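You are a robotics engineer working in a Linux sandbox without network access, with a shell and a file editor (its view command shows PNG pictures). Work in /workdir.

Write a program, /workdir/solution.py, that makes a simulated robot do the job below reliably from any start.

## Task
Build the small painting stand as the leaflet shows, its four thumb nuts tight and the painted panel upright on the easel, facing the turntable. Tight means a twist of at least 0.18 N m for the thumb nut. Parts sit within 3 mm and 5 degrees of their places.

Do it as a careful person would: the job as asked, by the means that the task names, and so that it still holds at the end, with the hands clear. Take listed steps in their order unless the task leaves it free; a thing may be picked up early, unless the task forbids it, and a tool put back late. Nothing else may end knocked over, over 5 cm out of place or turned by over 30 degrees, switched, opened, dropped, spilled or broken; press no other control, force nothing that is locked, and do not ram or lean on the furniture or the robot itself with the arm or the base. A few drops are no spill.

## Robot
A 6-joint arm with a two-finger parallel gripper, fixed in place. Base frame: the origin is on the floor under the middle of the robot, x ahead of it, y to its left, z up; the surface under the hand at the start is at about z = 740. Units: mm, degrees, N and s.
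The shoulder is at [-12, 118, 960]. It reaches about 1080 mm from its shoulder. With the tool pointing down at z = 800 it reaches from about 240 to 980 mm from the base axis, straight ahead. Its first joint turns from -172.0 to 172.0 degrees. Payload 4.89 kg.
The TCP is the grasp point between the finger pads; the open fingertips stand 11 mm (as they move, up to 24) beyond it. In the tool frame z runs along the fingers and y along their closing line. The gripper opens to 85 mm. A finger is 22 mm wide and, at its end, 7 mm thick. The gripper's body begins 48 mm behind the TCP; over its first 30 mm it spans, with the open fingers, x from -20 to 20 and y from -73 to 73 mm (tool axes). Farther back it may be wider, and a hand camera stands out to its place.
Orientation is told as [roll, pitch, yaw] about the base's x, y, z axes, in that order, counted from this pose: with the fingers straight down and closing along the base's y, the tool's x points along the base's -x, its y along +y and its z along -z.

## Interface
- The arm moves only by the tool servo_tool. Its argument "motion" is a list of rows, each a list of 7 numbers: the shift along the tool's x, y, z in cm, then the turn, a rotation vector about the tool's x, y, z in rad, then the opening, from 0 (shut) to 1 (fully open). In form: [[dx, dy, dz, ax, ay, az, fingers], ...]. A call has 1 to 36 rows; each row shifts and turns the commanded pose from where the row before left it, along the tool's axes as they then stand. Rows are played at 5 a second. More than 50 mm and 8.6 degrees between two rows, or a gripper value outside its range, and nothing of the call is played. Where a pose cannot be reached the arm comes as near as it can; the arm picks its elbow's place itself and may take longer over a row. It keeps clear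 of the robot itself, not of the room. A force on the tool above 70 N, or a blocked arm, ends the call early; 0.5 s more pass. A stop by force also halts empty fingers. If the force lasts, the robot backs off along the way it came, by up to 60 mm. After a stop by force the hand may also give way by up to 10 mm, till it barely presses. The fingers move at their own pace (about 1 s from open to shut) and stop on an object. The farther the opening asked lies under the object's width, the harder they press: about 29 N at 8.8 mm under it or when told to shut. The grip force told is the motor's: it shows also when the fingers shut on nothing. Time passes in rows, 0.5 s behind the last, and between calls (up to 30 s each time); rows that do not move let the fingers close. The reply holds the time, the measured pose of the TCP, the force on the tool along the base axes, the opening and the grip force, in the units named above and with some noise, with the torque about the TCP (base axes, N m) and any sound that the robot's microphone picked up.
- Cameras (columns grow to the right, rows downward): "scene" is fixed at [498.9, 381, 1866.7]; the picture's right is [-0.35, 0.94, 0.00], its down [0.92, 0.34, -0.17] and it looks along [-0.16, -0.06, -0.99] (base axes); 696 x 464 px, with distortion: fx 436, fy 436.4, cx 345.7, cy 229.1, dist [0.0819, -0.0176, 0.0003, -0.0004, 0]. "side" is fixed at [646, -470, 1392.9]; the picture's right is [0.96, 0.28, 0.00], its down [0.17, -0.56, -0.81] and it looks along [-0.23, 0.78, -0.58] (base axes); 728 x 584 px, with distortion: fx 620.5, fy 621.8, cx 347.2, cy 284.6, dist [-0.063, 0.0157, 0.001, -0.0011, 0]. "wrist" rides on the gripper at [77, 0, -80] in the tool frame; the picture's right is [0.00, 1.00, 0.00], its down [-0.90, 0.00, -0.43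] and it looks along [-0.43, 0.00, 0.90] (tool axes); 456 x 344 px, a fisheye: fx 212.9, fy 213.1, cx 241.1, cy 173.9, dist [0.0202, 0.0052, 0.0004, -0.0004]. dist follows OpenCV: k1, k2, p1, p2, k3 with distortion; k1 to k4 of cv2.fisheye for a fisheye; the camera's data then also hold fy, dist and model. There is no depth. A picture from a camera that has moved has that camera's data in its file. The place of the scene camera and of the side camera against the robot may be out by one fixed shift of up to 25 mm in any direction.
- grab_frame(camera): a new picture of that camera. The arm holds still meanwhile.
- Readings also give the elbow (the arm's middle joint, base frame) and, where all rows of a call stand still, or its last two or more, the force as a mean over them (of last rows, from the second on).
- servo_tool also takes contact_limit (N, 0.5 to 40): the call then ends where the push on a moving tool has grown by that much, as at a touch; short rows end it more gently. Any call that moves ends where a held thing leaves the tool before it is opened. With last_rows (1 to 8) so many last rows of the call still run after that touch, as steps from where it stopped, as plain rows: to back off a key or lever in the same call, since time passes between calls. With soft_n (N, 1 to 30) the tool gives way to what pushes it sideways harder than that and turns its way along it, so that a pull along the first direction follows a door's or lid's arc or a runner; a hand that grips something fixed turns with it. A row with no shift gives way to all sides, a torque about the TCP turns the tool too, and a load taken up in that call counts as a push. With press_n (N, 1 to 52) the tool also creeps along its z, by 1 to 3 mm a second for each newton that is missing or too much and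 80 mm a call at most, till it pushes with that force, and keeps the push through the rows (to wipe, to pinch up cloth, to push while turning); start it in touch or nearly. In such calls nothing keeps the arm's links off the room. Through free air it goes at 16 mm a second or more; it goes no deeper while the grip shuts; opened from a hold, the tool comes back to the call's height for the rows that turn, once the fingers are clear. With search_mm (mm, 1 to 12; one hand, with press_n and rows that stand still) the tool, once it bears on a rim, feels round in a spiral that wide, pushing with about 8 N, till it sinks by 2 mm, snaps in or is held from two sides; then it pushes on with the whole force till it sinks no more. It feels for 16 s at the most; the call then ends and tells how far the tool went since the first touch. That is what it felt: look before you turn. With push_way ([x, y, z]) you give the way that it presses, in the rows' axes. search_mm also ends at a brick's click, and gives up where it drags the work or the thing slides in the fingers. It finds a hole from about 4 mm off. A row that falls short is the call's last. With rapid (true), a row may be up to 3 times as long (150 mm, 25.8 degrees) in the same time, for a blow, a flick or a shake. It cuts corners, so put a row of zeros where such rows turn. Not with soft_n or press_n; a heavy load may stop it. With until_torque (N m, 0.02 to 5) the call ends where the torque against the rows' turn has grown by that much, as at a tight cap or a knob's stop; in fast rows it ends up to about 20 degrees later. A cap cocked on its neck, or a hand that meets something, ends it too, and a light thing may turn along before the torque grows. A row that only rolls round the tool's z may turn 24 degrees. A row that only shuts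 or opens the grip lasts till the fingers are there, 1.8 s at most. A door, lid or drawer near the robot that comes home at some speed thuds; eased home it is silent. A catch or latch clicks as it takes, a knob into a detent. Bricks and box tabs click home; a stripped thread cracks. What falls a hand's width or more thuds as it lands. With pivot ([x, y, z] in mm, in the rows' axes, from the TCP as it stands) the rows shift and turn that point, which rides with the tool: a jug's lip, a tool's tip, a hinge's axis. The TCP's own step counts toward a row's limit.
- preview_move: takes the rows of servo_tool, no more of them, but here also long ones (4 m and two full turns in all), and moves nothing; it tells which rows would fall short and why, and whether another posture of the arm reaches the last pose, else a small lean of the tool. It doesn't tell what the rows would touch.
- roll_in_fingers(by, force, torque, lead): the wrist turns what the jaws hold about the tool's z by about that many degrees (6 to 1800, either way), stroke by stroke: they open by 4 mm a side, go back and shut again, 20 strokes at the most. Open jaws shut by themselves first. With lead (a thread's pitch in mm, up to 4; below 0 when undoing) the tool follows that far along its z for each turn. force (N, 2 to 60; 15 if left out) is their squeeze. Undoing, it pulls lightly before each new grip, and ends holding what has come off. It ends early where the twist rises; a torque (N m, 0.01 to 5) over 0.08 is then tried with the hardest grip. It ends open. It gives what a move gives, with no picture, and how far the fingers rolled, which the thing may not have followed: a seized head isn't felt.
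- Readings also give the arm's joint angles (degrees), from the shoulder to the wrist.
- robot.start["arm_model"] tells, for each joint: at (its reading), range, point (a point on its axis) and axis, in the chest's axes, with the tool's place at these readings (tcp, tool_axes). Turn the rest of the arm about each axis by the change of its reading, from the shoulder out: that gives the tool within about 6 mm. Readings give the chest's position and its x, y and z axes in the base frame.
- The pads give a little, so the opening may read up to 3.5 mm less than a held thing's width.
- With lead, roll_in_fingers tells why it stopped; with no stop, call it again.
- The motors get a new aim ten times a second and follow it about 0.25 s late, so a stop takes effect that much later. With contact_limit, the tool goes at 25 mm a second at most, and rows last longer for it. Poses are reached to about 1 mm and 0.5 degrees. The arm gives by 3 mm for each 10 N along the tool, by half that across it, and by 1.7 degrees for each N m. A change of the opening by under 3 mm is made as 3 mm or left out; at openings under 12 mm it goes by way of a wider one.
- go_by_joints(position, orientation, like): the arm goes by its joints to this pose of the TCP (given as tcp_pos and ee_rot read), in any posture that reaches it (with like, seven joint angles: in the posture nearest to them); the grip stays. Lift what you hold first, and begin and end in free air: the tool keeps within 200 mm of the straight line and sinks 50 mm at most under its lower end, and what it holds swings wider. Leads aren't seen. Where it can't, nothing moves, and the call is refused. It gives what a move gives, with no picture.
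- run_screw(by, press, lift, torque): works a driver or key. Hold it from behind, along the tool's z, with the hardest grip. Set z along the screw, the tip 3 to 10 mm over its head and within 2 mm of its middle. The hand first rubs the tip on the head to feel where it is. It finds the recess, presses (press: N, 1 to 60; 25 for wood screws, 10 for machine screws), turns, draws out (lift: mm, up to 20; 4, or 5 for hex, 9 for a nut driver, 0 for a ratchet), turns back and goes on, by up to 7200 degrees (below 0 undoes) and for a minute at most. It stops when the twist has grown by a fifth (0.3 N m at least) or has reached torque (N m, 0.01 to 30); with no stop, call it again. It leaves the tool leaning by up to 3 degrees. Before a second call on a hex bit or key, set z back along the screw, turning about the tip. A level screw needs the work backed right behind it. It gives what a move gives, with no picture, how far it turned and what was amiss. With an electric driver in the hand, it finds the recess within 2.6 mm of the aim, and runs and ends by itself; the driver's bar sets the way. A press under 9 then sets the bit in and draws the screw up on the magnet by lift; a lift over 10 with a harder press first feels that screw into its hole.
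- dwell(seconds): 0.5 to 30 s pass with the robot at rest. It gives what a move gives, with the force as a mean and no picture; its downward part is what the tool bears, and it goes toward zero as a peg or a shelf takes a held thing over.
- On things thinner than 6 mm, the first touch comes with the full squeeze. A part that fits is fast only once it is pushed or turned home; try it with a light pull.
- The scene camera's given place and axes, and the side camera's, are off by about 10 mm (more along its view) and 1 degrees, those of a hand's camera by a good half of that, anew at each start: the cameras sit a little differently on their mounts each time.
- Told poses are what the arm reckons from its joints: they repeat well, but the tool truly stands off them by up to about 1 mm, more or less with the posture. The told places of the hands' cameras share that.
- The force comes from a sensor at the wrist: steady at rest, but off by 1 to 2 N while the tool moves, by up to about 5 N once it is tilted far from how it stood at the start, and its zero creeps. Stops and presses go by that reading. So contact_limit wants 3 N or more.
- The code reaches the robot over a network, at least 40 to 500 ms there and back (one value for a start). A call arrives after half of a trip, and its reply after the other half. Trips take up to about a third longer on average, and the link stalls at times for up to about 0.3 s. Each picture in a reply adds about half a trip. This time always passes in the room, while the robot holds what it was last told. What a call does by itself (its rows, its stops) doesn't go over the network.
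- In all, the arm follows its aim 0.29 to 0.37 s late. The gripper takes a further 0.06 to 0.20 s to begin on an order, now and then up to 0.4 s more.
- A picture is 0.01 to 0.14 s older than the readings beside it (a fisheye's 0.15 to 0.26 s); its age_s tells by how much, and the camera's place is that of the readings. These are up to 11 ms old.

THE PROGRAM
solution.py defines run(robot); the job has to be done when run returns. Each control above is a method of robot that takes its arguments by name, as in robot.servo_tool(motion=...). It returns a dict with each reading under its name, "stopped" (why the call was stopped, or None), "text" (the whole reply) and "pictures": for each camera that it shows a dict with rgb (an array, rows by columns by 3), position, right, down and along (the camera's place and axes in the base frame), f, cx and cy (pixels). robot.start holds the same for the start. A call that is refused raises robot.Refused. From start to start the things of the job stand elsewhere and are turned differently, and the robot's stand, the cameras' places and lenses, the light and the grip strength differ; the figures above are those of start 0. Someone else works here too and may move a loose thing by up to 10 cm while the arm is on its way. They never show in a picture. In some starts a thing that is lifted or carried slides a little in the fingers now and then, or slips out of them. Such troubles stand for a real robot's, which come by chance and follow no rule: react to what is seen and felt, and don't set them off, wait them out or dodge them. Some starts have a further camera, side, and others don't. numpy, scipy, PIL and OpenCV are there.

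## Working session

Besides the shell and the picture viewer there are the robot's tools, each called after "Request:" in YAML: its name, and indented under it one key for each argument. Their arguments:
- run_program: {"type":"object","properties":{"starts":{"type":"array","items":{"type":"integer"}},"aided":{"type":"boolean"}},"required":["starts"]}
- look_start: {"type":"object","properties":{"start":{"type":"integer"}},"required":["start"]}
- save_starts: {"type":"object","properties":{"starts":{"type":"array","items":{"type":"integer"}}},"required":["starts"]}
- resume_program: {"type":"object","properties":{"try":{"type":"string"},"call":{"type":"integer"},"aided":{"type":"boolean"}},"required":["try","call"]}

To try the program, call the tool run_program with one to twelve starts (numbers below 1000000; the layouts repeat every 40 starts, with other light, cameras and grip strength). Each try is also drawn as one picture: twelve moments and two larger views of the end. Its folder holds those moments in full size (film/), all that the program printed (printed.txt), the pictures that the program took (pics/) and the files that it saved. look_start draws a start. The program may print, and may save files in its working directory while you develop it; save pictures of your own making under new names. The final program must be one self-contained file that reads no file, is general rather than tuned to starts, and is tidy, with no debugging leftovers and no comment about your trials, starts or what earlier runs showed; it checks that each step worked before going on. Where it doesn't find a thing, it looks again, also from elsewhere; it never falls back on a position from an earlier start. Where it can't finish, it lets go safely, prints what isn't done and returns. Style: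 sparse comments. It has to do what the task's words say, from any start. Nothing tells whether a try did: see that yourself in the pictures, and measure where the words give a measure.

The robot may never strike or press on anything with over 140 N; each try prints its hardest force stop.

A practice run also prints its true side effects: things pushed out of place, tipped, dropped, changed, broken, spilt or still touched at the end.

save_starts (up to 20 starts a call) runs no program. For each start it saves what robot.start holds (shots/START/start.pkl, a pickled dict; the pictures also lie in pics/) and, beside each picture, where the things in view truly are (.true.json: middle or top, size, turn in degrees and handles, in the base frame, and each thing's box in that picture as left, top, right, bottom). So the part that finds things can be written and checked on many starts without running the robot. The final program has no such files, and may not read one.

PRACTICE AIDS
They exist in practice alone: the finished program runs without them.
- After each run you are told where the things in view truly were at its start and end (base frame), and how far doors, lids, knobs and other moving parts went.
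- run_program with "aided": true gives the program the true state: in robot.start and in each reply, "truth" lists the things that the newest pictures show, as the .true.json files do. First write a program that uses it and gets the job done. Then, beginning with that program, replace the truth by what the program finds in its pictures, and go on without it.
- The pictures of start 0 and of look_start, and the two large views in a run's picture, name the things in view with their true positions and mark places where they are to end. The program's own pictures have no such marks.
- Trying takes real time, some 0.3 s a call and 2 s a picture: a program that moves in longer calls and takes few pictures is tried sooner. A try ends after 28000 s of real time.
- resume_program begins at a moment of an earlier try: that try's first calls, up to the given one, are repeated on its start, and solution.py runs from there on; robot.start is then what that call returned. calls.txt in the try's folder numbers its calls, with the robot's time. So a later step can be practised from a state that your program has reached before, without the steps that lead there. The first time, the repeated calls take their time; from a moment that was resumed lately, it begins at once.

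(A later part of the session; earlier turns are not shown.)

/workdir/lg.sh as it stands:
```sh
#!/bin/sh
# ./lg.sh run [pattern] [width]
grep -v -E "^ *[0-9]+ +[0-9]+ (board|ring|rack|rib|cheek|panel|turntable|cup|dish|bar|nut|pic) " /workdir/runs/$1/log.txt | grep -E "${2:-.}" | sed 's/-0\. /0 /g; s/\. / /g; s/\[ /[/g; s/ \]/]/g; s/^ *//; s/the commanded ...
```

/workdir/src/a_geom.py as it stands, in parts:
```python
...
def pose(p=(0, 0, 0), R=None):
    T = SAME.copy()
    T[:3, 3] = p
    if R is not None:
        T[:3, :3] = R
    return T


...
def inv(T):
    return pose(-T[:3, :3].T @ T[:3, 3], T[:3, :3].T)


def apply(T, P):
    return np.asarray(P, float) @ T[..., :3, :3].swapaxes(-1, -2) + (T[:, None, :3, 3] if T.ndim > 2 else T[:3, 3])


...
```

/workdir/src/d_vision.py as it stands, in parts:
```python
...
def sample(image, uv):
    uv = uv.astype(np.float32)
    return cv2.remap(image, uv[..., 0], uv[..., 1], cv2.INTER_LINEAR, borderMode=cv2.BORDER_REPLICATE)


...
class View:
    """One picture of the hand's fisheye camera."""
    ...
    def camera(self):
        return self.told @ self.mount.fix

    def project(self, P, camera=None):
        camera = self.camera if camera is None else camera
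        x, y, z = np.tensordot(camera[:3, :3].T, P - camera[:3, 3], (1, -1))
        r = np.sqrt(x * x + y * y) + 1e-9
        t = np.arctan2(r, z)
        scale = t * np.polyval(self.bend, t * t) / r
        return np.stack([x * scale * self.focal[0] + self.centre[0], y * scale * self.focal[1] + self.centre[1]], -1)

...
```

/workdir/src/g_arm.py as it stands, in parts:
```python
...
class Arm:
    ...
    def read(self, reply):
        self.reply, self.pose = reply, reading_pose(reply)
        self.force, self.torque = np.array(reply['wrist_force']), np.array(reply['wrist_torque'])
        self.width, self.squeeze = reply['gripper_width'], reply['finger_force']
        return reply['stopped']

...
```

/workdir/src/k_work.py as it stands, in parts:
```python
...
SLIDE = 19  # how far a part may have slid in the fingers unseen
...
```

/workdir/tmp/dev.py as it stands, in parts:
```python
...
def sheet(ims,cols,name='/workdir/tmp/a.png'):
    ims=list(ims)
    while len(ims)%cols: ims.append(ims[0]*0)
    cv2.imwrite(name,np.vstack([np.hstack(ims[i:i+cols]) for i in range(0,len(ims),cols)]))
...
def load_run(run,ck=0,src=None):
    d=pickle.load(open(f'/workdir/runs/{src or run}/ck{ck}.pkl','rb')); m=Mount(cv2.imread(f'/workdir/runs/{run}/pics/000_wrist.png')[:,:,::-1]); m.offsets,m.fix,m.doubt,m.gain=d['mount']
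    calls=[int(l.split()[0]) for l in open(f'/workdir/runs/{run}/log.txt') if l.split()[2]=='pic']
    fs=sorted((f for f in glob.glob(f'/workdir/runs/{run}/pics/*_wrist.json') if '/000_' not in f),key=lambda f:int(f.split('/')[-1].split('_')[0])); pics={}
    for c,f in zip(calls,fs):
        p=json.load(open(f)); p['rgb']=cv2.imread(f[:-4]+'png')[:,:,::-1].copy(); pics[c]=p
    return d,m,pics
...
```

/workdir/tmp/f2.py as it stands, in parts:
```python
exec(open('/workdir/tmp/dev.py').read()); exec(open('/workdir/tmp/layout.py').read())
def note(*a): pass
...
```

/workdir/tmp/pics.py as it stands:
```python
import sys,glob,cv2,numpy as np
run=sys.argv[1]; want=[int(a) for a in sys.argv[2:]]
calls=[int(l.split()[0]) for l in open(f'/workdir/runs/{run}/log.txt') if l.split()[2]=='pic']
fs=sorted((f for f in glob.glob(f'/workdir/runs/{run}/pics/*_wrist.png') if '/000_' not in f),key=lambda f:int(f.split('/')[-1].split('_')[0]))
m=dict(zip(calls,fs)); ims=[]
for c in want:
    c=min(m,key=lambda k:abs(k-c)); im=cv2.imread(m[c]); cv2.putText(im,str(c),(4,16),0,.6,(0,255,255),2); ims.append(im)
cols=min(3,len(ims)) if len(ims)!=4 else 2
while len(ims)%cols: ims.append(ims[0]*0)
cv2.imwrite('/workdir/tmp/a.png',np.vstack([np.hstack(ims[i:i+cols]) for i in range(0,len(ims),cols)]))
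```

```bash
cd /workdir && ./lg.sh 028_start60 "" 215 | grep -E "^(18[0-9]|19[0-9]|69[0-9]|7[01][0-9]) "; for k in 53 55 56 57 60 64 65 66 68 69 70 101; do ./lg.sh 028_start$k "" 215 | awk '/STEP 3 ring/{f=1} /STEP 4/{f=0} f' | grep -E "grip|down|push|check" | cut -c1-110 | tr '\n' '|'; echo; done
```

```text
182   434 pick <[139.8 502.3 741.4 0 0 166] d[0.3 0 -0.2 0 0 0] e1.00 c0.45 s0.73 n107> 0.49 [0 0 28.3 180 0 90] [139.5 502.3 769.9 -180 0 -104] False [338.3 435.9 792.5 0 0 140.9]
187   443 grip 0.00 19.10 [-0.1 0.1 0.1] [-0.1 -0.1 -0.1 0 -0.1 0]
189   447 TROUBLE Trouble('the grip missed it')
196   464 inspect nut <[250.2 782 753.5 0 0 0] d[-0.1 -0.1 -0.1 0 0 0] e0.95 c0.54 s0.74 n206>
199   472 pick <[250.6 782 753.4 0 0 165] d[0.4 0 -0.1 0 0 0] e0.99 c0.46 s0.73 n107> 0.43 [0 0 28.3 180 0 90] [250.2 782 781.8 180 0 -105] False [338.3 435.9 792.5 0 0 140.9]
691  1710 grip 3.80 20.40 [0.6 0 0.3] [-0.4 0.2 0 -0.1 0.1 -0.1]
695  1717 stand deck <[446.8 403.8 785.7 0 0 35.6] d[-0.1 0 -0.8 0 0 0] e0.86 c0.76 s0.81 n330>
696  1720 entry False 22.12 [-0.3 -0.1 22.1 0.1 0.2 0.2] [1.2 -0.7 -1]
697  1725 down True -0.70 [-1 -0.2 -0.7 0.1 0.3 0.2] [0.5 -0.6 1] [0.1 0.1 0]
700  1728 stand deck <[447 403.6 785.6 0 0 35.6] d[0.2 -0.1 -1 0 0 0] e0.87 c0.74 s0.81 n328>
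700  1728 check panel <[425.8 432.7 796.9 -12.4 -0.1 35.6] d[-0.8 0.4 -0.1 -0.2 -0.3 0] e0.30 c0.06 s0.18 n234> [-1 -0.1 -0.7 0.1 0.3 0.2]
704  1736 check panel <[424.2 434 794 -11.6 0.3 35.9] d[-1.3 1 -2.9 0.2 0.5 0.3] e0.67 c0.19 s0.43 n479> [-1 -0.1 -0.7 0.1 0.3 0.2]
706  1740 check panel <[424.8 432.8 793.9 -12 0.5 36.2] d[-1 0.5 -3 -0.3 0.4 0.6] e0.64 c-0.00 s0.32 n721> [-1 -0.1 -0.7 0.1 0.3 0.2]
706  1740 TROUBLE Trouble('it does not sit in its place')
712  1752 inspect panel <[424.7 431.7 794.7 -11.7 -0.2 35] d[0 0.1 -0.2 0 -0.1 0] e0.73 c-0.03 s0.62 n485>
712  1752 paint [424.7 431.7 794.7 -11.7 -0.2 35] 33.83
712  1752 paint [403.5 461.1 969 -168.3 0.2 -145] -63.92
712  1752 paint [424.7 431.7 794.7 11.7 0.2 -145] -0.02
712  1752 paint [403.5 461.1 969 168.3 -0.2 35] -1.77
713  1752 stand deck <[446.7 404.1 785.4 0 0 35.5] d[-0.2 0.4 -1.1 0 0 -0.1] e0.90 c0.75 s0.83 n255>
713  1752 check panel <[425.7 433 794 -12.1 -0.3 35.4] d[-0.9 0 -3 0.1 -0.3 -0.2] e0.78 c0.06 s0.42 n241> [-1.8 0.3 -2.2 0.2 0 -0.6]
715  1767 check panel <[425 431.3 796.7 -12.8 0.2 35.1] d[-1.5 -0.4 -0.5 -0.7 -0.3 -0.4] e0.70 c-0.08 s0.31 n486> [-1.8 0.3 -2.2 0.2 0 -0.6]
715  1767 STEP 17 review cpu 230.98
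116   294 grip 5.90 29.30 [0.5 -0.1 1.5] [-0.5 0.4 -0.9 0.2 -0.1 0]|122   308 down True -0.21 [-0.5 -0.6 -0.2 -0.1 -0.1 -0.1] [0.6 0.7 1.8] [-0.1 0.1 0]|142   361 grip 49.60 30.10 [0.7 -0.3 1.3] [-0.2 -0.2 -0.1 -0.1 -0.1 -0.1]|148   377 down True 0.13 [-0.7 0.2 0.1 0 0 -0.1] [0.4 -1 2.4] [0.2 0.1 0]|151   381 check ring <[389.3 353.7 791 0.1 0 -48.6] d[-0.1 0.1 -0.3 0.1 0 0] e0.92 c0.60 s0.76 n320> [-0.7 0.2|
115   248 grip 49.60 42.60 [0.2 0.4 0.3] [-0.3 -0.1 0 0.1 0.2 -0.2]|121   263 down True 0.10 [0.4 0.4 0.4 0 0.4 0] [-0.4 0.6 1] [-0.1 0 0]|124   266 check ring <[527.3 22.5 792.2 -0.3 -0.2 -163.5] d[-0.4 0 0.4 0.2 0.2 0.1] e0.73 c0.58 s0.65 n278> [0|
115   257 grip 49.70 23.40 [1.4 -0.2 0.8] [-0.5 -0.3 -0.5 0 0.3 0]|121   274 down True -0.48 [0.4 -0.3 -0.4 -0.1 0 -0.1] [0.4 0.8 -0.1] [-0.1 0.1 0]|124   277 check ring <[362.9 473.9 791.4 0.3 -0.4 117.1] d[-0.1 0.7 0 0.2 0.4 -0.1] e0.89 c0.71 s0.80 n320> [0|
116   246 grip 30.70 26.20 [-0.9 -0.5 1.4] [0.1 -0.3 0.6 -0.1 -0.1 0]|122   260 down True -0.19 [0.1 -0.5 -0.2 0 0 0.1] [-0.1 -0.3 0.8] [0.1 0 0]|125   263 check ring <[619.8 -75.8 791.1 -0.2 0.4 -89.7] d[-0.4 0 -0.4 0.4 0.2 0] e0.85 c0.53 s0.69 n277> [-0.|
118   291 grip 50.00 23.10 [0.1 -0.6 0.9] [-0.1 -0.1 -0.2 -0.1 0.2 -0.1]|124   307 down True -0.15 [-0.9 -0.5 -0.3 0.1 -0.1 0.1] [0.6 -0.3 0.8] [0.1 0.1 0]|127   310 check ring <[505.6 444.1 792 0.1 0.3 35.9] d[0.7 -1.2 -0.7 0 0.3 -0.1] e0.89 c0.57 s0.73 n319> [-0.9|
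117   295 grip 49.70 29.90 [-0.2 -0.5 0.5] [-0.1 -0.1 -0.2 0 0 -0.1]|123   312 down True -0.45 [0.2 0.6 -0.2 0.1 0.3 -0.2] [0.1 0.2 0.9] [0.1 0 0.1]|126   316 check ring <[484.5 365.1 790.8 0.2 0 -46.2] d[0.1 -0.3 -0.1 0.1 -0.1 -0.2] e0.91 c0.56 s0.73 n321> [|
116   270 grip 49.60 31.10 [0.3 -0.2 0.7] [-0.2 -0.5 -0.5 -0.1 0.1 -0.1]|122   286 down True -0.24 [0.3 -0.2 -0.1 0.2 0.2 0] [0.4 -0.5 0.4] [0 0 0.]|125   289 check ring <[506.7 332.2 790.9 0.3 0 -46.8] d[0.2 0 -0.3 0.2 -0.2 -0.2] e0.95 c0.60 s0.78 n331> [0.1|
117   242 grip 49.60 24.10 [-0.3 -0.1 0.8] [0.4 0 -0.1 -0.1 0 -0.1]|123   256 down True -0.41 [-0.2 0.4 -0.4 0 0.1 0] [0.6 -0.5 0.4] [0.1 0.1 0]|126   259 check ring <[573.5 362.9 790.7 -0.1 0 -101.6] d[0.1 -0.4 0 0 0.1 0] e0.75 c0.48 s0.62 n258> [-0.1 0.|
117   257 grip 49.70 34.50 [0.1 0.1 1.2] [0 -0.2 -0.2 0.1 -0.1 0]|123   272 down True -0.44 [0.1 -0.6 -0.4 0.1 0 0.2] [0.5 0.1 0.8] [0 0.1 0]|126   274 check ring <[418.8 370.6 791 0.2 -0.1 -42.9] d[-0.3 -0.5 -0.3 0.1 -0.2 0.2] e0.97 c0.62 s0.79 n331> |
117   255 grip 49.60 41.80 [-0.2 0.1 0.1] [-0.1 0.3 -0.5 -0.1 0 0.1]|123   269 down True -0.38 [-0.1 0.3 -0.3 0.1 0.1 -0.2] [0.3 -0.2 1.1] [0 0.1 0]|126   272 check ring <[446.9 325.7 791.3 0.1 -0.2 -38.1] d[-0.1 0 -0.3 0 -0.2 -0.3] e0.93 c0.57 s0.75 n313> [-|
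116   268 grip 49.70 34.40 [0 -0.5 0.7] [0.5 -0.2 -0.2 -0.2 0 -0.1]|122   285 down True -0.24 [-0.1 -0.2 -0.2 0.1 0.1 -0.3] [-0.5 0.5 1.5] [-0.1 -0.1 0]|125   288 check ring <[366.7 389.4 790.1 0.3 -0.2 135] d[0.4 0.2 -0.6 0 0.3 -0.2] e0.96 c0.82 s0.89 n324> [0 -|
116   244 grip 49.60 39.60 [0 0.2 -0.2] [-0.5 -0.3 -0.4 0.1 -0.2 -0.1]|122   259 down True -0.49 [0 -0.3 -0.4 0 0.1 -0.1] [0.5 0.7 -0.3] [-0.1 -0.1 0.1]|125   261 check ring <[531.3 573.9 790.4 0.1 0 69.1] d[0.7 0.1 -0.4 0.1 0 -0.2] e0.94 c0.54 s0.74 n319> [-0.1 |
```

```bash
cd /workdir && ./lg.sh 028_start70 "" 215 | grep -E "^(59[0-9]|60[0-9]|70[0-9]|71[0-3]|7[89][0-9]|8[012][0-9]) " | grep -v probe; grep -E "pick" runs/028_start70/log.txt | grep -E "^ *(5[0-9][0-9]|6..|7..|8[01].) " | cut -c1-260; python3 tmp/pics.py 028_start70 613 631 717 
```

```text
593  1391 push {'search_mm': 3} : [1.2, 1.8, 0.3] -0.86 [-0.6 2.5 -0.6 0.3 -0.7 -1] [-6.1 -0.6 3.6]
601  1408 inspect cheek <[537.1 68.9 757.4 -0.2 0 -49] d[-2.6 2.7 0 -4.4 -3 1.7] e0.78 c0.80 s0.80 n312>
604  1418 pick <[536.8 69.2 757.4 -0.2 0 -48.6] d[-0.3 0.3 0.1 0 0 0.4] e0.89 c0.81 s0.85 n169> 0.41 [0 9 118.2 180 0 90] [544.2 75.2 875.5 180 0.2 41] False [405.6 260.6 784.9 0 0 135]
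609  1427 grip 5.90 34.50 [0.4 0.4 -1.3] [-0.1 0 -0.2 -0.1 -0.2 -0.1]
701  1766 inspect cheek <[538 69.6 757.8 -0.2 -0.1 -47.4] d[0 0 -0.2 0 0 0] e0.77 c0.76 s0.76 n337>
705  1776 inspect cheek <[537.8 69.7 757.7 -0.2 0 -47.5] d[-1.3 1.5 -0.1 -1.4 -1.2 -0.1] e0.81 c0.79 s0.82 n336>
708  1786 pick <[537.8 69.9 757.7 -0.2 0.1 -47] d[0 0.2 0 0 0 0.6] e0.87 c0.80 s0.84 n170> 0.41 [0 9 118.2 180 0 90] [544.8 76.1 875.9 -180 0.2 42.5] False [405.5 260.6 784.9 0 0 134.8]
713  1795 grip 5.90 34.80 [0.5 0.8 -1.6] [0.3 0.3 0.5 0.1 -0.2 0]
780  2041 push {'search_mm': 6} : [-3.8, -4.7, 1.4] 15.24 [-1.1 3.7 15.4 -1 0 0.1] [5.2 4.9 8.6]
781  2058 push {'search_mm': 6} : [2.9, 2.8, -0.9] 14.24 [-0.7 1.4 14.2 0 -0.3 -0.3] [0.6 2.8 5.9]
782  2060 TROUBLE Trouble('it does not go in')
786  2070 entry False 16.39 [0.2 0.6 16.4 0.1 -0.1 0.1] [1.2 1 -1.6]
787  2072 down True 14.69 [0.2 0.6 14.7 0.1 -0.2 0.1] [1.1 1.4 -1.1] [-0.2 0.1 0]
788  2074 push {}  14.59 [0.6 0.4 14.5 0.3 -0.2 0.1] [-0.4 0.5 8.8]
794  2099 push {'search_mm': 3} : [2.4, 0.6, 0.2] 14.50 [0.7 1.2 14.6 -0.5 -0.1 -1.4] [-2 0 6.3]
795  2116 push {'search_mm': 3} : [-1.5, 1.2, -0.1] 14.29 [-0.2 1.6 14.3 -0.2 -0.4 -0.7] [0 -1.3 5.3]
805  2134 inspect cheek <[537.5 68.9 757.9 -0.2 -0.1 -47.8] d[0 0 -0.2 0 0 0.1] e0.77 c0.76 s0.77 n356>
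809  2141 inspect cheek <[537.8 68.9 757.9 -0.2 -0.1 -48.1] d[-1 1.3 0 -1.5 -1.4 -0.3] e0.81 c0.81 s0.83 n349>
812  2151 pick <[538 68.9 757.9 -0.1 -0.1 -47.8] d[0.2 0 0 0 0 0.4] e0.90 c0.79 s0.85 n175> 0.41 [0 9 118.2 180 0 90] [544.6 75.3 876.1 179.9 0.2 41.9] False [404.6 260 784.9 0 0 134.7]
817  2160 grip 5.90 34.10 [0.6 1.3 -1.5] [0.4 -0.5 0.5 0.1 0.1 0.2]
821  2169 stand deck <[415.3 338.1 784.8 0 0 134.7] d[0.4 0.4 0 0 0 0] e0.87 c0.78 s0.83 n214>
822  2172 entry False 15.81 [-0.6 0 15.8 0 -0.1 -0.2] [0.9 0.9 -2.1]
823  2176 down True 0.11 [-0.2 -1 0.1 0 0 -0.1] [0.9 2.7 -1.3] [-0.1 0.1 0]
826  2179 stand deck <[415.7 338 785.2 0 0 134.8] d[0.6 0.1 0.3 0 0 0] e0.91 c0.77 s0.84 n251>
826  2179 check cheek <[404.5 258.6 784.7 0.5 0.4 134.5] d[-0.5 -1 -0.2 -0.7 0.1 -0.2] e0.61 c0.04 s0.32 n162> [-0.1 -0.8 0.1 0 0 -0.1]
826  2179 STEP 11 bar cpu 201.59
 65   163 pick <[479.8 126. 757.4 -0. 0. 130.4] d[ 0.3 0.6 -0. -0. -0. 0.1] e1.00 c0.94 s0.97 n110> 2.49 [ 0. 30. 34.2 180. 0. 90. ] [ 456.6 106. 791.6 180. -0. -139.7] False [465.7 290.6 750.9 0. 0. 135. ]
518  1208 pick <[510.1 99.2 757.8 -0.1 0. -49.8] d[-0.1 0.1 -0. -0.1 -0. -0.2] e0.88 c0.79 s0.84 n167> 0.39 [ 0. 9. 118.2 180. 0. 90. ] [ 517.2 104.9 876.1 -179.9 0. 40.4] False [338.6 329.9 784.9 0. 0. 135. ]
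548  1279 pick <[536.1 68.7 758.1 -0.1 -0.1 -49.5] d[ 0.1 0.5 -0. -0.1 -0. 0.1] e0.88 c0.82 s0.85 n175> 0.40 [ 0. 9. 118.2 180. 0. 90. ] [ 543. 74.1 876.3 -180. 0.1 40.4] False [405.6 260.6 784.9 0. 0. 135. ]
575  1341 pick <[559.9 61.4 759.5 105.7 90. 76.8] d[ 0.1 -0.2 -0. 0. -0. 0.4] e0.96 c0.78 s0.87 n211> 10.43 [ -22.3 5.7 73.5 -167.8 59.4 -169.5] [626.9 31. 781.8 180. -30. 156.9] False [535.5 68.4 758.2 -0. -0. -49.7]
604  1418 pick <[536.8 69.2 757.4 -0.2 -0. -48.6] d[-0.3 0.3 0.1 0. -0. 0.4] e0.89 c0.81 s0.85 n169> 0.41 [ 0. 9. 118.2 180. 0. 90. ] [544.2 75.2 875.5 180. 0.2 41. ] False [405.6 260.6 784.9 0. 0. 135. ]
708  1786 pick <[537.8 69.9 757.7 -0.2 0.1 -47. ] d[-0. 0.2 0. 0. 0. 0.6] e0.87 c0.80 s0.84 n170> 0.41 [ 0. 9. 118.2 180. 0. 90. ] [ 544.8 76.1 875.9 -180. 0.2 42.5] False [405.5 260.6 784.9 0. 0. 134.8]
812  2151 pick <[538. 68.9 757.9 -0.1 -0.1 -47.8] d[ 0.2 0. 0. 0. -0. 0.4] e0.90 c0.79 s0.85 n175> 0.41 [ 0. 9. 118.2 180. 0. 90. ] [544.6 75.3 876.1 179.9 0.2 41.9] False [404.6 260. 784.9 0. 0. 134.7]
```

View /workdir/tmp/a.png

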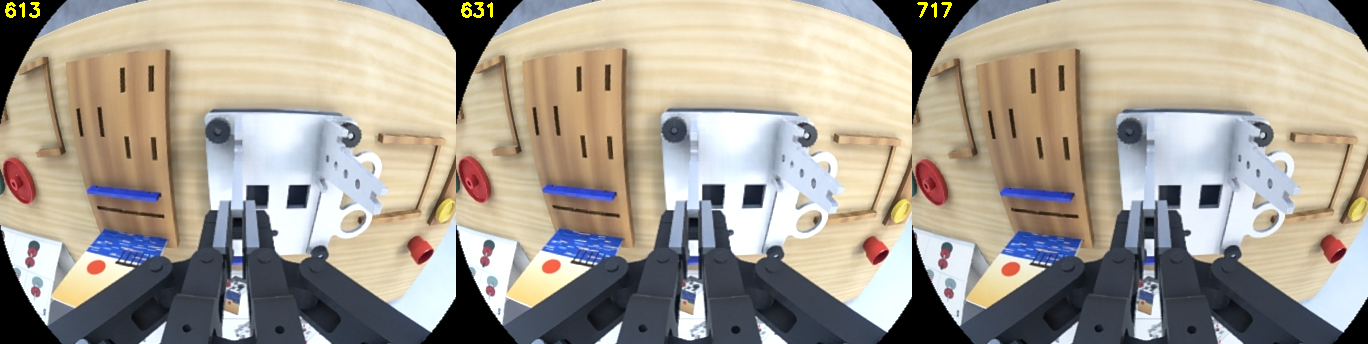

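```bash
cd /workdir && ./lg.sh 028_start70 "probe|down|push" 150 | grep -E "^(58[0-9]|59[0-9]|61[0-9]|62[0-9]|63[0-9]|68[0-9]|69[0-9]|72[0-9]|78[6-9]|79.) "; cat > tmp/r2.py <<'E'
exec(open('/workdir/tmp/dev.py').read())
d,m,pics=load_run('028_start70',10)
ims=[]
print([c for c in pics if 520<c<830])
for c in (527,613,681,717,785,821):
    c=min(pics,key=lambda k:abs(k-c))
    im=cv2.resize(pics[c]['rgb'][110:290,180:300,::-1],None,fx=2.2,fy=3.5,interpolation=cv2.INTER_CUBIC); cv2.putText(im,str(c),(5,20),0,.7,(0,0,255),2); ims.append(im)
sheet(ims,6)
E
python3 tmp/r2.py
```

```text
586  1362 down True 10.94 [-0.3 -0.2 11 0.1 -0.1 0] [-0.5 1.1 -1.2] [-0.4 -0.4 0]
587  1364 push {}  10.64 [-0.1 -0.3 10.9 0.2 -0.6 -0.2] [-1.4 1.2 8.1]
589  1367 probe 1 [0.3 0.8 0.4 0.3 0.1 -0.3] [-1 1.7 -3.1]
591  1371 probe 1 [0 -1.5 -0.3 -0.2 0.2 0.2] [-1.5 1.9 -3.4]
593  1391 push {'search_mm': 3} : [1.2, 1.8, 0.3] -0.86 [-0.6 2.5 -0.6 0.3 -0.7 -1] [-6.1 -0.6 3.6]
615  1441 down True 13.30 [-0.1 -0.9 13.3 -0.1 0.1 0.1] [1.1 1.2 -0.5] [-0.1 0.1 0]
616  1443 push {}  13.10 [-0.3 -1 13.1 0 0 0.1] [-0.1 1.2 8.9]
618  1446 probe 0 [0.2 1.5 0.5 0.4 -0.2 -0.1] [2.4 1.7 5.7]
620  1450 probe 0 [0.3 -1.8 0.4 -0.2 -0.2 0] [-0.2 3 6.4]
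622  1468 push {'search_mm': 3} : [-1.8, 0.8, 0.1] 13.40 [0.3 -0.2 13.4 -0.2 0.6 0.8] [2 1.8 7.2]
623  1485 push {'search_mm': 3} : [-2.3, 0.6, 0.3] 13.60 [2.6 0.6 13.7 -0.4 0.5 -0.1] [3.7 1.5 5.3]
633  1508 down True 13.20 [0.1 0 13.2 0.2 0 0.4] [0.4 0.4 0] [-0.1 0.1 0]
634  1510 push {}  13.00 [-0.1 -0.4 13 0.2 0.1 0.4] [0.9 1 6.9]
636  1514 probe 0 [0.3 1.6 0.4 0.3 -0.1 -0.1] [1.4 0.5 5.7]
638  1517 probe 0 [0.2 -2.2 0.7 -0.3 -0.1 0] [-0.4 1.9 6.2]
683  1704 down True 13.56 [-0.4 -0.1 13.6 0 0.1 0.2] [0.6 0.6 -0.7] [-0.1 0 0]
684  1706 push {}  13.36 [0.1 0.2 13.3 0.1 0.2 0.2] [-1.5 -0.1 8.6]
686  1709 probe 0 [0.5 1.7 0.6 0.1 0.1 0] [-1.5 0.7 6.1]
688  1712 probe 0 [0.3 -2 0.5 -0.5 0.1 0.1] [0.8 -0.1 6.2]
690  1731 push {'search_mm': 3} : [0.5, 1.5, -0.2] 13.07 [-0.4 1.4 13.1 -0.3 -0.1 0.9] [-2.6 -2.1 5.7]
691  1748 push {'search_mm': 3} : [-1.6, 0.8, -0.7] 12.67 [-0.4 2.1 12.6 0.3 -0.7 3] [0.1 -1.3 7.2]
720  1810 push {}  14.64 [-0.2 -0.7 14.6 0 0 -0.2] [-0.8 0.6 9.5]
722  1814 probe 0 [0.1 1.9 0.5 0.3 -0.2 -0.1] [2.2 0.6 6.3]
724  1817 probe 0 [0.3 -2.1 0.7 -0.3 -0.2 0] [0.1 2.6 6.9]
726  1836 push {'search_mm': 3} : [-0.8, 1.4, -0.4] 14.34 [0.8 -0.4 14.3 0.2 0 -0.7] [-0.5 -0.6 7.5]
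727  1853 push {'search_mm': 3} : [1.6, 0.8, -0.1] 14.14 [0.5 -1.8 14.1 0.4 -0.1 -0.4] [-2.5 -1.4 6.5]
787  2072 down True 14.69 [0.2 0.6 14.7 0.1 -0.2 0.1] [1.1 1.4 -1.1] [-0.2 0.1 0]
788  2074 push {}  14.59 [0.6 0.4 14.5 0.3 -0.2 0.1] [-0.4 0.5 8.8]
790  2077 probe 0 [0.5 1.7 0.8 0.3 -0.1 0] [-0.9 1.3 5.6]
792  2081 probe 0 [0.4 -2.5 0.8 -0.4 -0.2 0.1] [1.2 -0.5 5.7]
794  2099 push {'search_mm': 3} : [2.4, 0.6, 0.2] 14.50 [0.7 1.2 14.6 -0.5 -0.1 -1.4] [-2 0 6.3]
795  2116 push {'search_mm': 3} : [-1.5, 1.2, -0.1] 14.29 [-0.2 1.6 14.3 -0.2 -0.4 -0.7] [0 -1.3 5.3]
[527, 529, 531, 533, 538, 542, 544, 548, 562, 564, 566, 568, 570, 572, 575, 584, 599, 601, 604, 613, 627, 629, 631, 645, 647, 649, 663, 665, 667, 681, 699, 701, 703, 705, 708, 717, 731, 733, 735, 749, 751, 753, 767, 769, 771, 785, 803, 805, 807, 809, 812, 821, 826]
```

View /workdir/tmp/a.png

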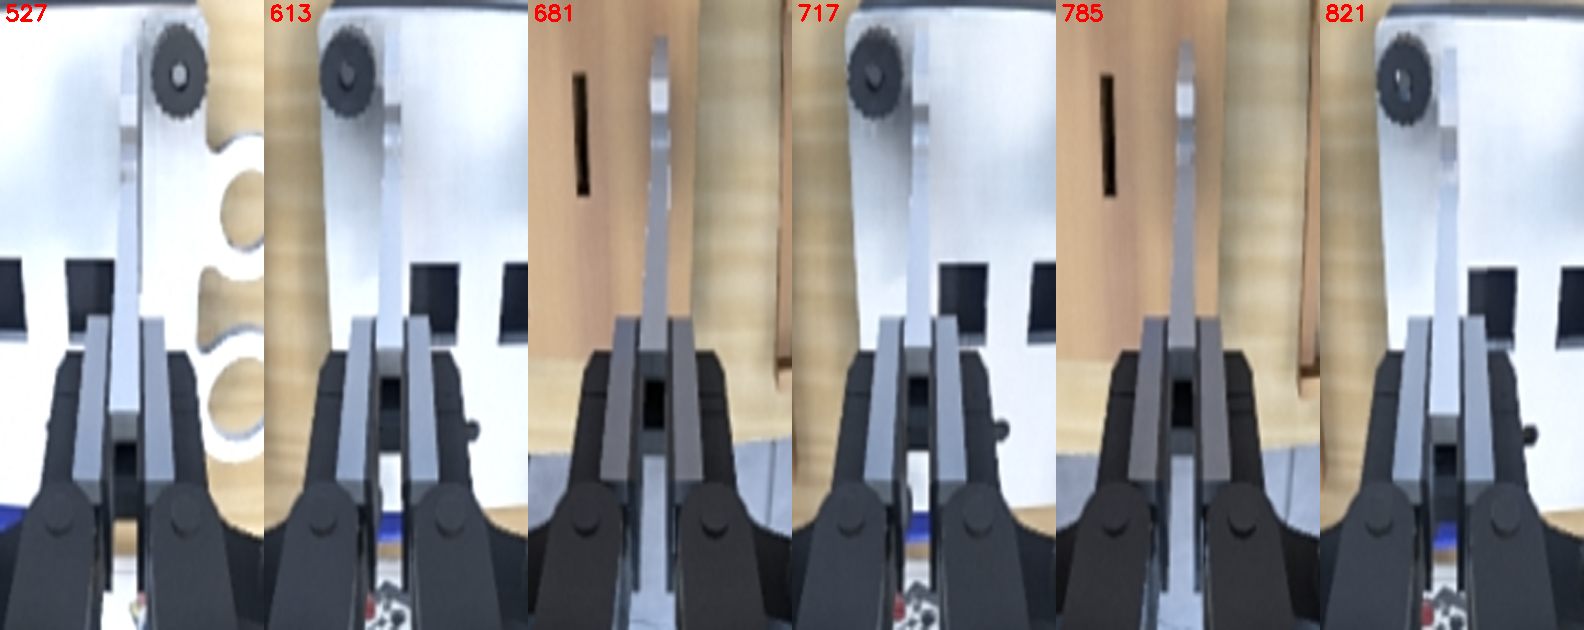

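```bash
cd /workdir && cat > tmp/r3.py <<'E'
exec(open('/workdir/tmp/dev.py').read())
import re
def p6pose(s):
    v=[float(x) for x in s.split()]; return pose(v[:3],Rotation.from_euler('xyz',v[3:],degrees=True).as_matrix())
def notch_drop(view, T):
    near = 21 if apply(inv(T), view.camera[:3, 3])[1] > 10 else -1
    marks = [(0, near, z) for z in range(110, 119)] + [(0, y, 120) for y in range(6, 15)]
    slides = np.arange(-3, SLIDE + 3, 0.5)
    light = np.log(sample(view.light, view.project(apply(T, marks) - slides[:, None, None] * Z)).sum(-1) + 0.01)
    contrast = light[:, :9].mean(1) - light[:, 9:].mean(1)
    return slides[contrast.argmax()], contrast.max(), near
for run in sorted(glob.glob('/workdir/runs/02[5678]_*')):
    run=run.split('/')[-1]
    L=open(f'/workdir/runs/{run}/log.txt').read().split('\n')
    try: d,m,pics=load_run(run,1)
    except Exception as e: continue
    kind=None; grip=None; out=[]
    for i,l in enumerate(L):
        w=l.split()
        if len(w)<3: continue
        if w[2]=='inspect': kind=w[3]
        if w[2]=='pick':
            b=re.findall(r'\[([^\]]*)\]',l); grip=p6pose(b[2])
        if w[2]=='pic': last=int(w[0])
        if w[2]=='entry' and kind=='cheek' and grip is not None and grip[2,2]<-0.9 and last in pics:
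            v=View(pics[last],m,6); s,c,near=notch_drop(v,v.tool@inv(grip)); dn=L[i+1].split()
            out.append(f"{last}:{s:.1f}/{c:.1f}{'r' if near>0 else ''}({dn[4] if len(dn)>4 and dn[2]=='down' else '?'})")
    print(run,' '.join(out))
E
python3 tmp/r3.py
```

```text
025_start40 
025_start42 
025_start43 508:-1.0/5.0(-0.46) 531:-1.0/4.7(0.19)
025_start44 503:0.0/4.1(-1.07) 526:2.0/3.9(0.21)
025_start45 566:-1.0/4.1(-0.82) 588:0.0/4.0(-0.45)
025_start46 753:1.0/4.3(-1.04) 776:-0.5/4.4(-0.39)
025_start47 504:0.0/4.0(-0.57) 527:0.5/4.1(-0.61)
025_start48 488:-1.5/4.2(-0.70) 511:-0.5/4.4(-0.54)
025_start49 509:0.5/4.1(-0.70) 531:1.0/4.0(-0.37)
025_start50 496:0.5/4.2(-0.66) 519:-0.5/4.7(-0.18)
025_start51 502:7.5/4.2r(17.28) 527:-0.5/4.0(-0.14)
026_start52 737:0.5/4.6(-0.68) 760:-0.5/4.5(-0.15)
026_start54 557:-1.0/3.5(-1.04) 580:-1.0/4.7(-0.30)
026_start58 553:-0.5/3.6(-0.53) 576:0.5/4.0(-0.12)
026_start59 520:-0.5/4.3(-0.81) 544:0.0/4.0r(-0.44)
026_start61 502:0.5/3.7(-0.62) 525:0.0/3.6(0.18)
026_start62 545:-0.5/4.4(-0.45) 568:0.5/4.2(-0.50)
026_start63 543:1.5/3.8(-0.13) 566:15.5/3.8(14.09) 579:15.0/3.7(13.29) 592:16.0/4.0(12.69) 605:10.5/3.7(23.16) 635:-0.5/4.1(-0.40)
026_start76 496:-1.5/4.3(-1.25) 519:-1.0/4.9(0.02)
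026_start82 829:-1.5/4.6(-0.75) 852:-1.5/4.1(-0.64)
026_start84 508:0.5/4.0(-0.70) 531:-0.5/4.0(-0.97)
026_start85 577:-1.5/4.5(-0.46) 600:0.5/3.8(0.26)
026_start88 
027_start100 
027_start104 267:0.5/3.8(23.21) 279:0.0/4.0(21.81)
027_start105 362:0.5/3.9(-0.12) 385:-1.5/4.4(-0.46)
027_start106 342:1.0/2.9(-0.51) 392:2.0/2.7(-0.36)
027_start108 
027_start109 
027_start110 246:1.0/4.3r(-0.04) 313:1.0/4.4r(-0.39)
027_start111 298:0.5/3.8(-0.33)
027_start112 318:0.5/3.6(-0.26)
027_start93 305:-0.5/4.3(-0.48)
027_start96 281:1.0/4.2(-0.29) 305:-1.5/4.7r(-0.42)
027_start97 271:2.5/3.8(0.04) 317:0.0/4.2(-0.15)
028_start101 474:1.0/3.8(9.96) 498:-0.5/3.9(-0.33)
028_start53 496:0.0/4.5(-0.56) 519:-0.5/4.9(-0.04)
028_start55 554:1.5/3.0(-1.07) 577:2.0/3.5(-0.08)
028_start56 502:-0.5/4.3(-0.55) 527:0.5/3.9r(11.91)
028_start57 497:-2.0/4.2(-0.79) 520:-1.0/4.4(-0.06)
028_start60 526:-1.5/4.1(-3.06) 549:1.5/4.0(0.22)
028_start64 498:-0.5/3.9(-0.46) 521:-1.5/5.0(0.03)
028_start65 519:-1.0/4.4(-1.44) 542:-0.5/4.0(-0.09)
028_start66 501:2.5/2.9(-0.69) 547:2.0/2.9(-0.43)
028_start68 504:-1.5/4.5(-0.75) 527:-1.0/4.5(-0.34)
028_start69 470:0.0/3.5(-1.10) 493:0.5/4.1(-0.22)
028_start70 533:1.0/4.2r(-0.33) 613:15.0/4.2r(13.30) 631:15.0/4.1r(13.20) 649:15.0/4.1r(13.30) 667:15.0/4.1r(13.40) 681:14.0/4.4r(13.56) 717:15.0/4.0r(14.74) 735:14.0/4.0r(14.04) 753:15.0/3.9r(13.94) 771:15.0/4.0r(14.04) 785:14.0/4.3r(14.69) 821:0.5/3.9r(0.11)
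```

```bash
cd /workdir && for r in runs/02[568]_*; do awk -v r=${r#runs/} '$3=="STEP"{k=$5} /TROUBLE Slipped/{printf "%s:%s:%s ", r, $1, k}' $r/log.txt; done; echo; cat tmp/ed.py; cat tmp/fails.py | head -30
```

```text
025_start40:104:deck 025_start40:523:cheek 025_start44:572:bar 025_start44:749:turntable 025_start47:621:dish 025_start47:686:panel 025_start51:50:rib 026_start54:120:ring 026_start54:213:nut 026_start62:613:bar 026_start76:562:bar 026_start85:151:ring 026_start88:130:ring 028_start66:523:cheek 028_start70:556:cheek 
def sub(f,a,b):
    f='/workdir/src/'+f+('' if f.endswith('.py') else '.py')
    s=open(f).read(); assert a in s,(f,a[:70]); open(f,'w').write(s.replace(a,b,1))
def swap(f,start,end,new):
    f='/workdir/src/'+f+('' if f.endswith('.py') else '.py'); s=open(f).read(); i=s.index(start); j=s.index(end,i+1) if end else len(s)
    open(f,'w').write(s[:i]+new+s[j:])
import sys,glob,cv2,numpy as np
ims=[]
for a in sys.argv[1:]:
    run,c=a.split(':'); run=run if '_' in run else '027_start'+run; c=int(c)
    calls=[int(l.split()[0]) for l in open(f'/workdir/runs/{run}/log.txt') if l.split()[2]=='pic']
    fs=sorted((f for f in glob.glob(f'/workdir/runs/{run}/pics/*_wrist.png') if '/000_' not in f),key=lambda f:int(f.split('/')[-1].split('_')[0]))
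    m=dict(zip(calls,fs)); c=min(m,key=lambda k:abs(k-c)); im=cv2.imread(m[c]); cv2.putText(im,f'{run[9:]}:{c}',(4,16),0,.6,(0,255,255),2); ims.append(im)
cols=3 if len(ims)>4 else min(2,len(ims))
while len(ims)%cols: ims.append(ims[0]*0)
cv2.imwrite('/workdir/tmp/a.png',np.vstack([np.hstack(ims[i:i+cols]) for i in range(0,len(ims),cols)]))
```

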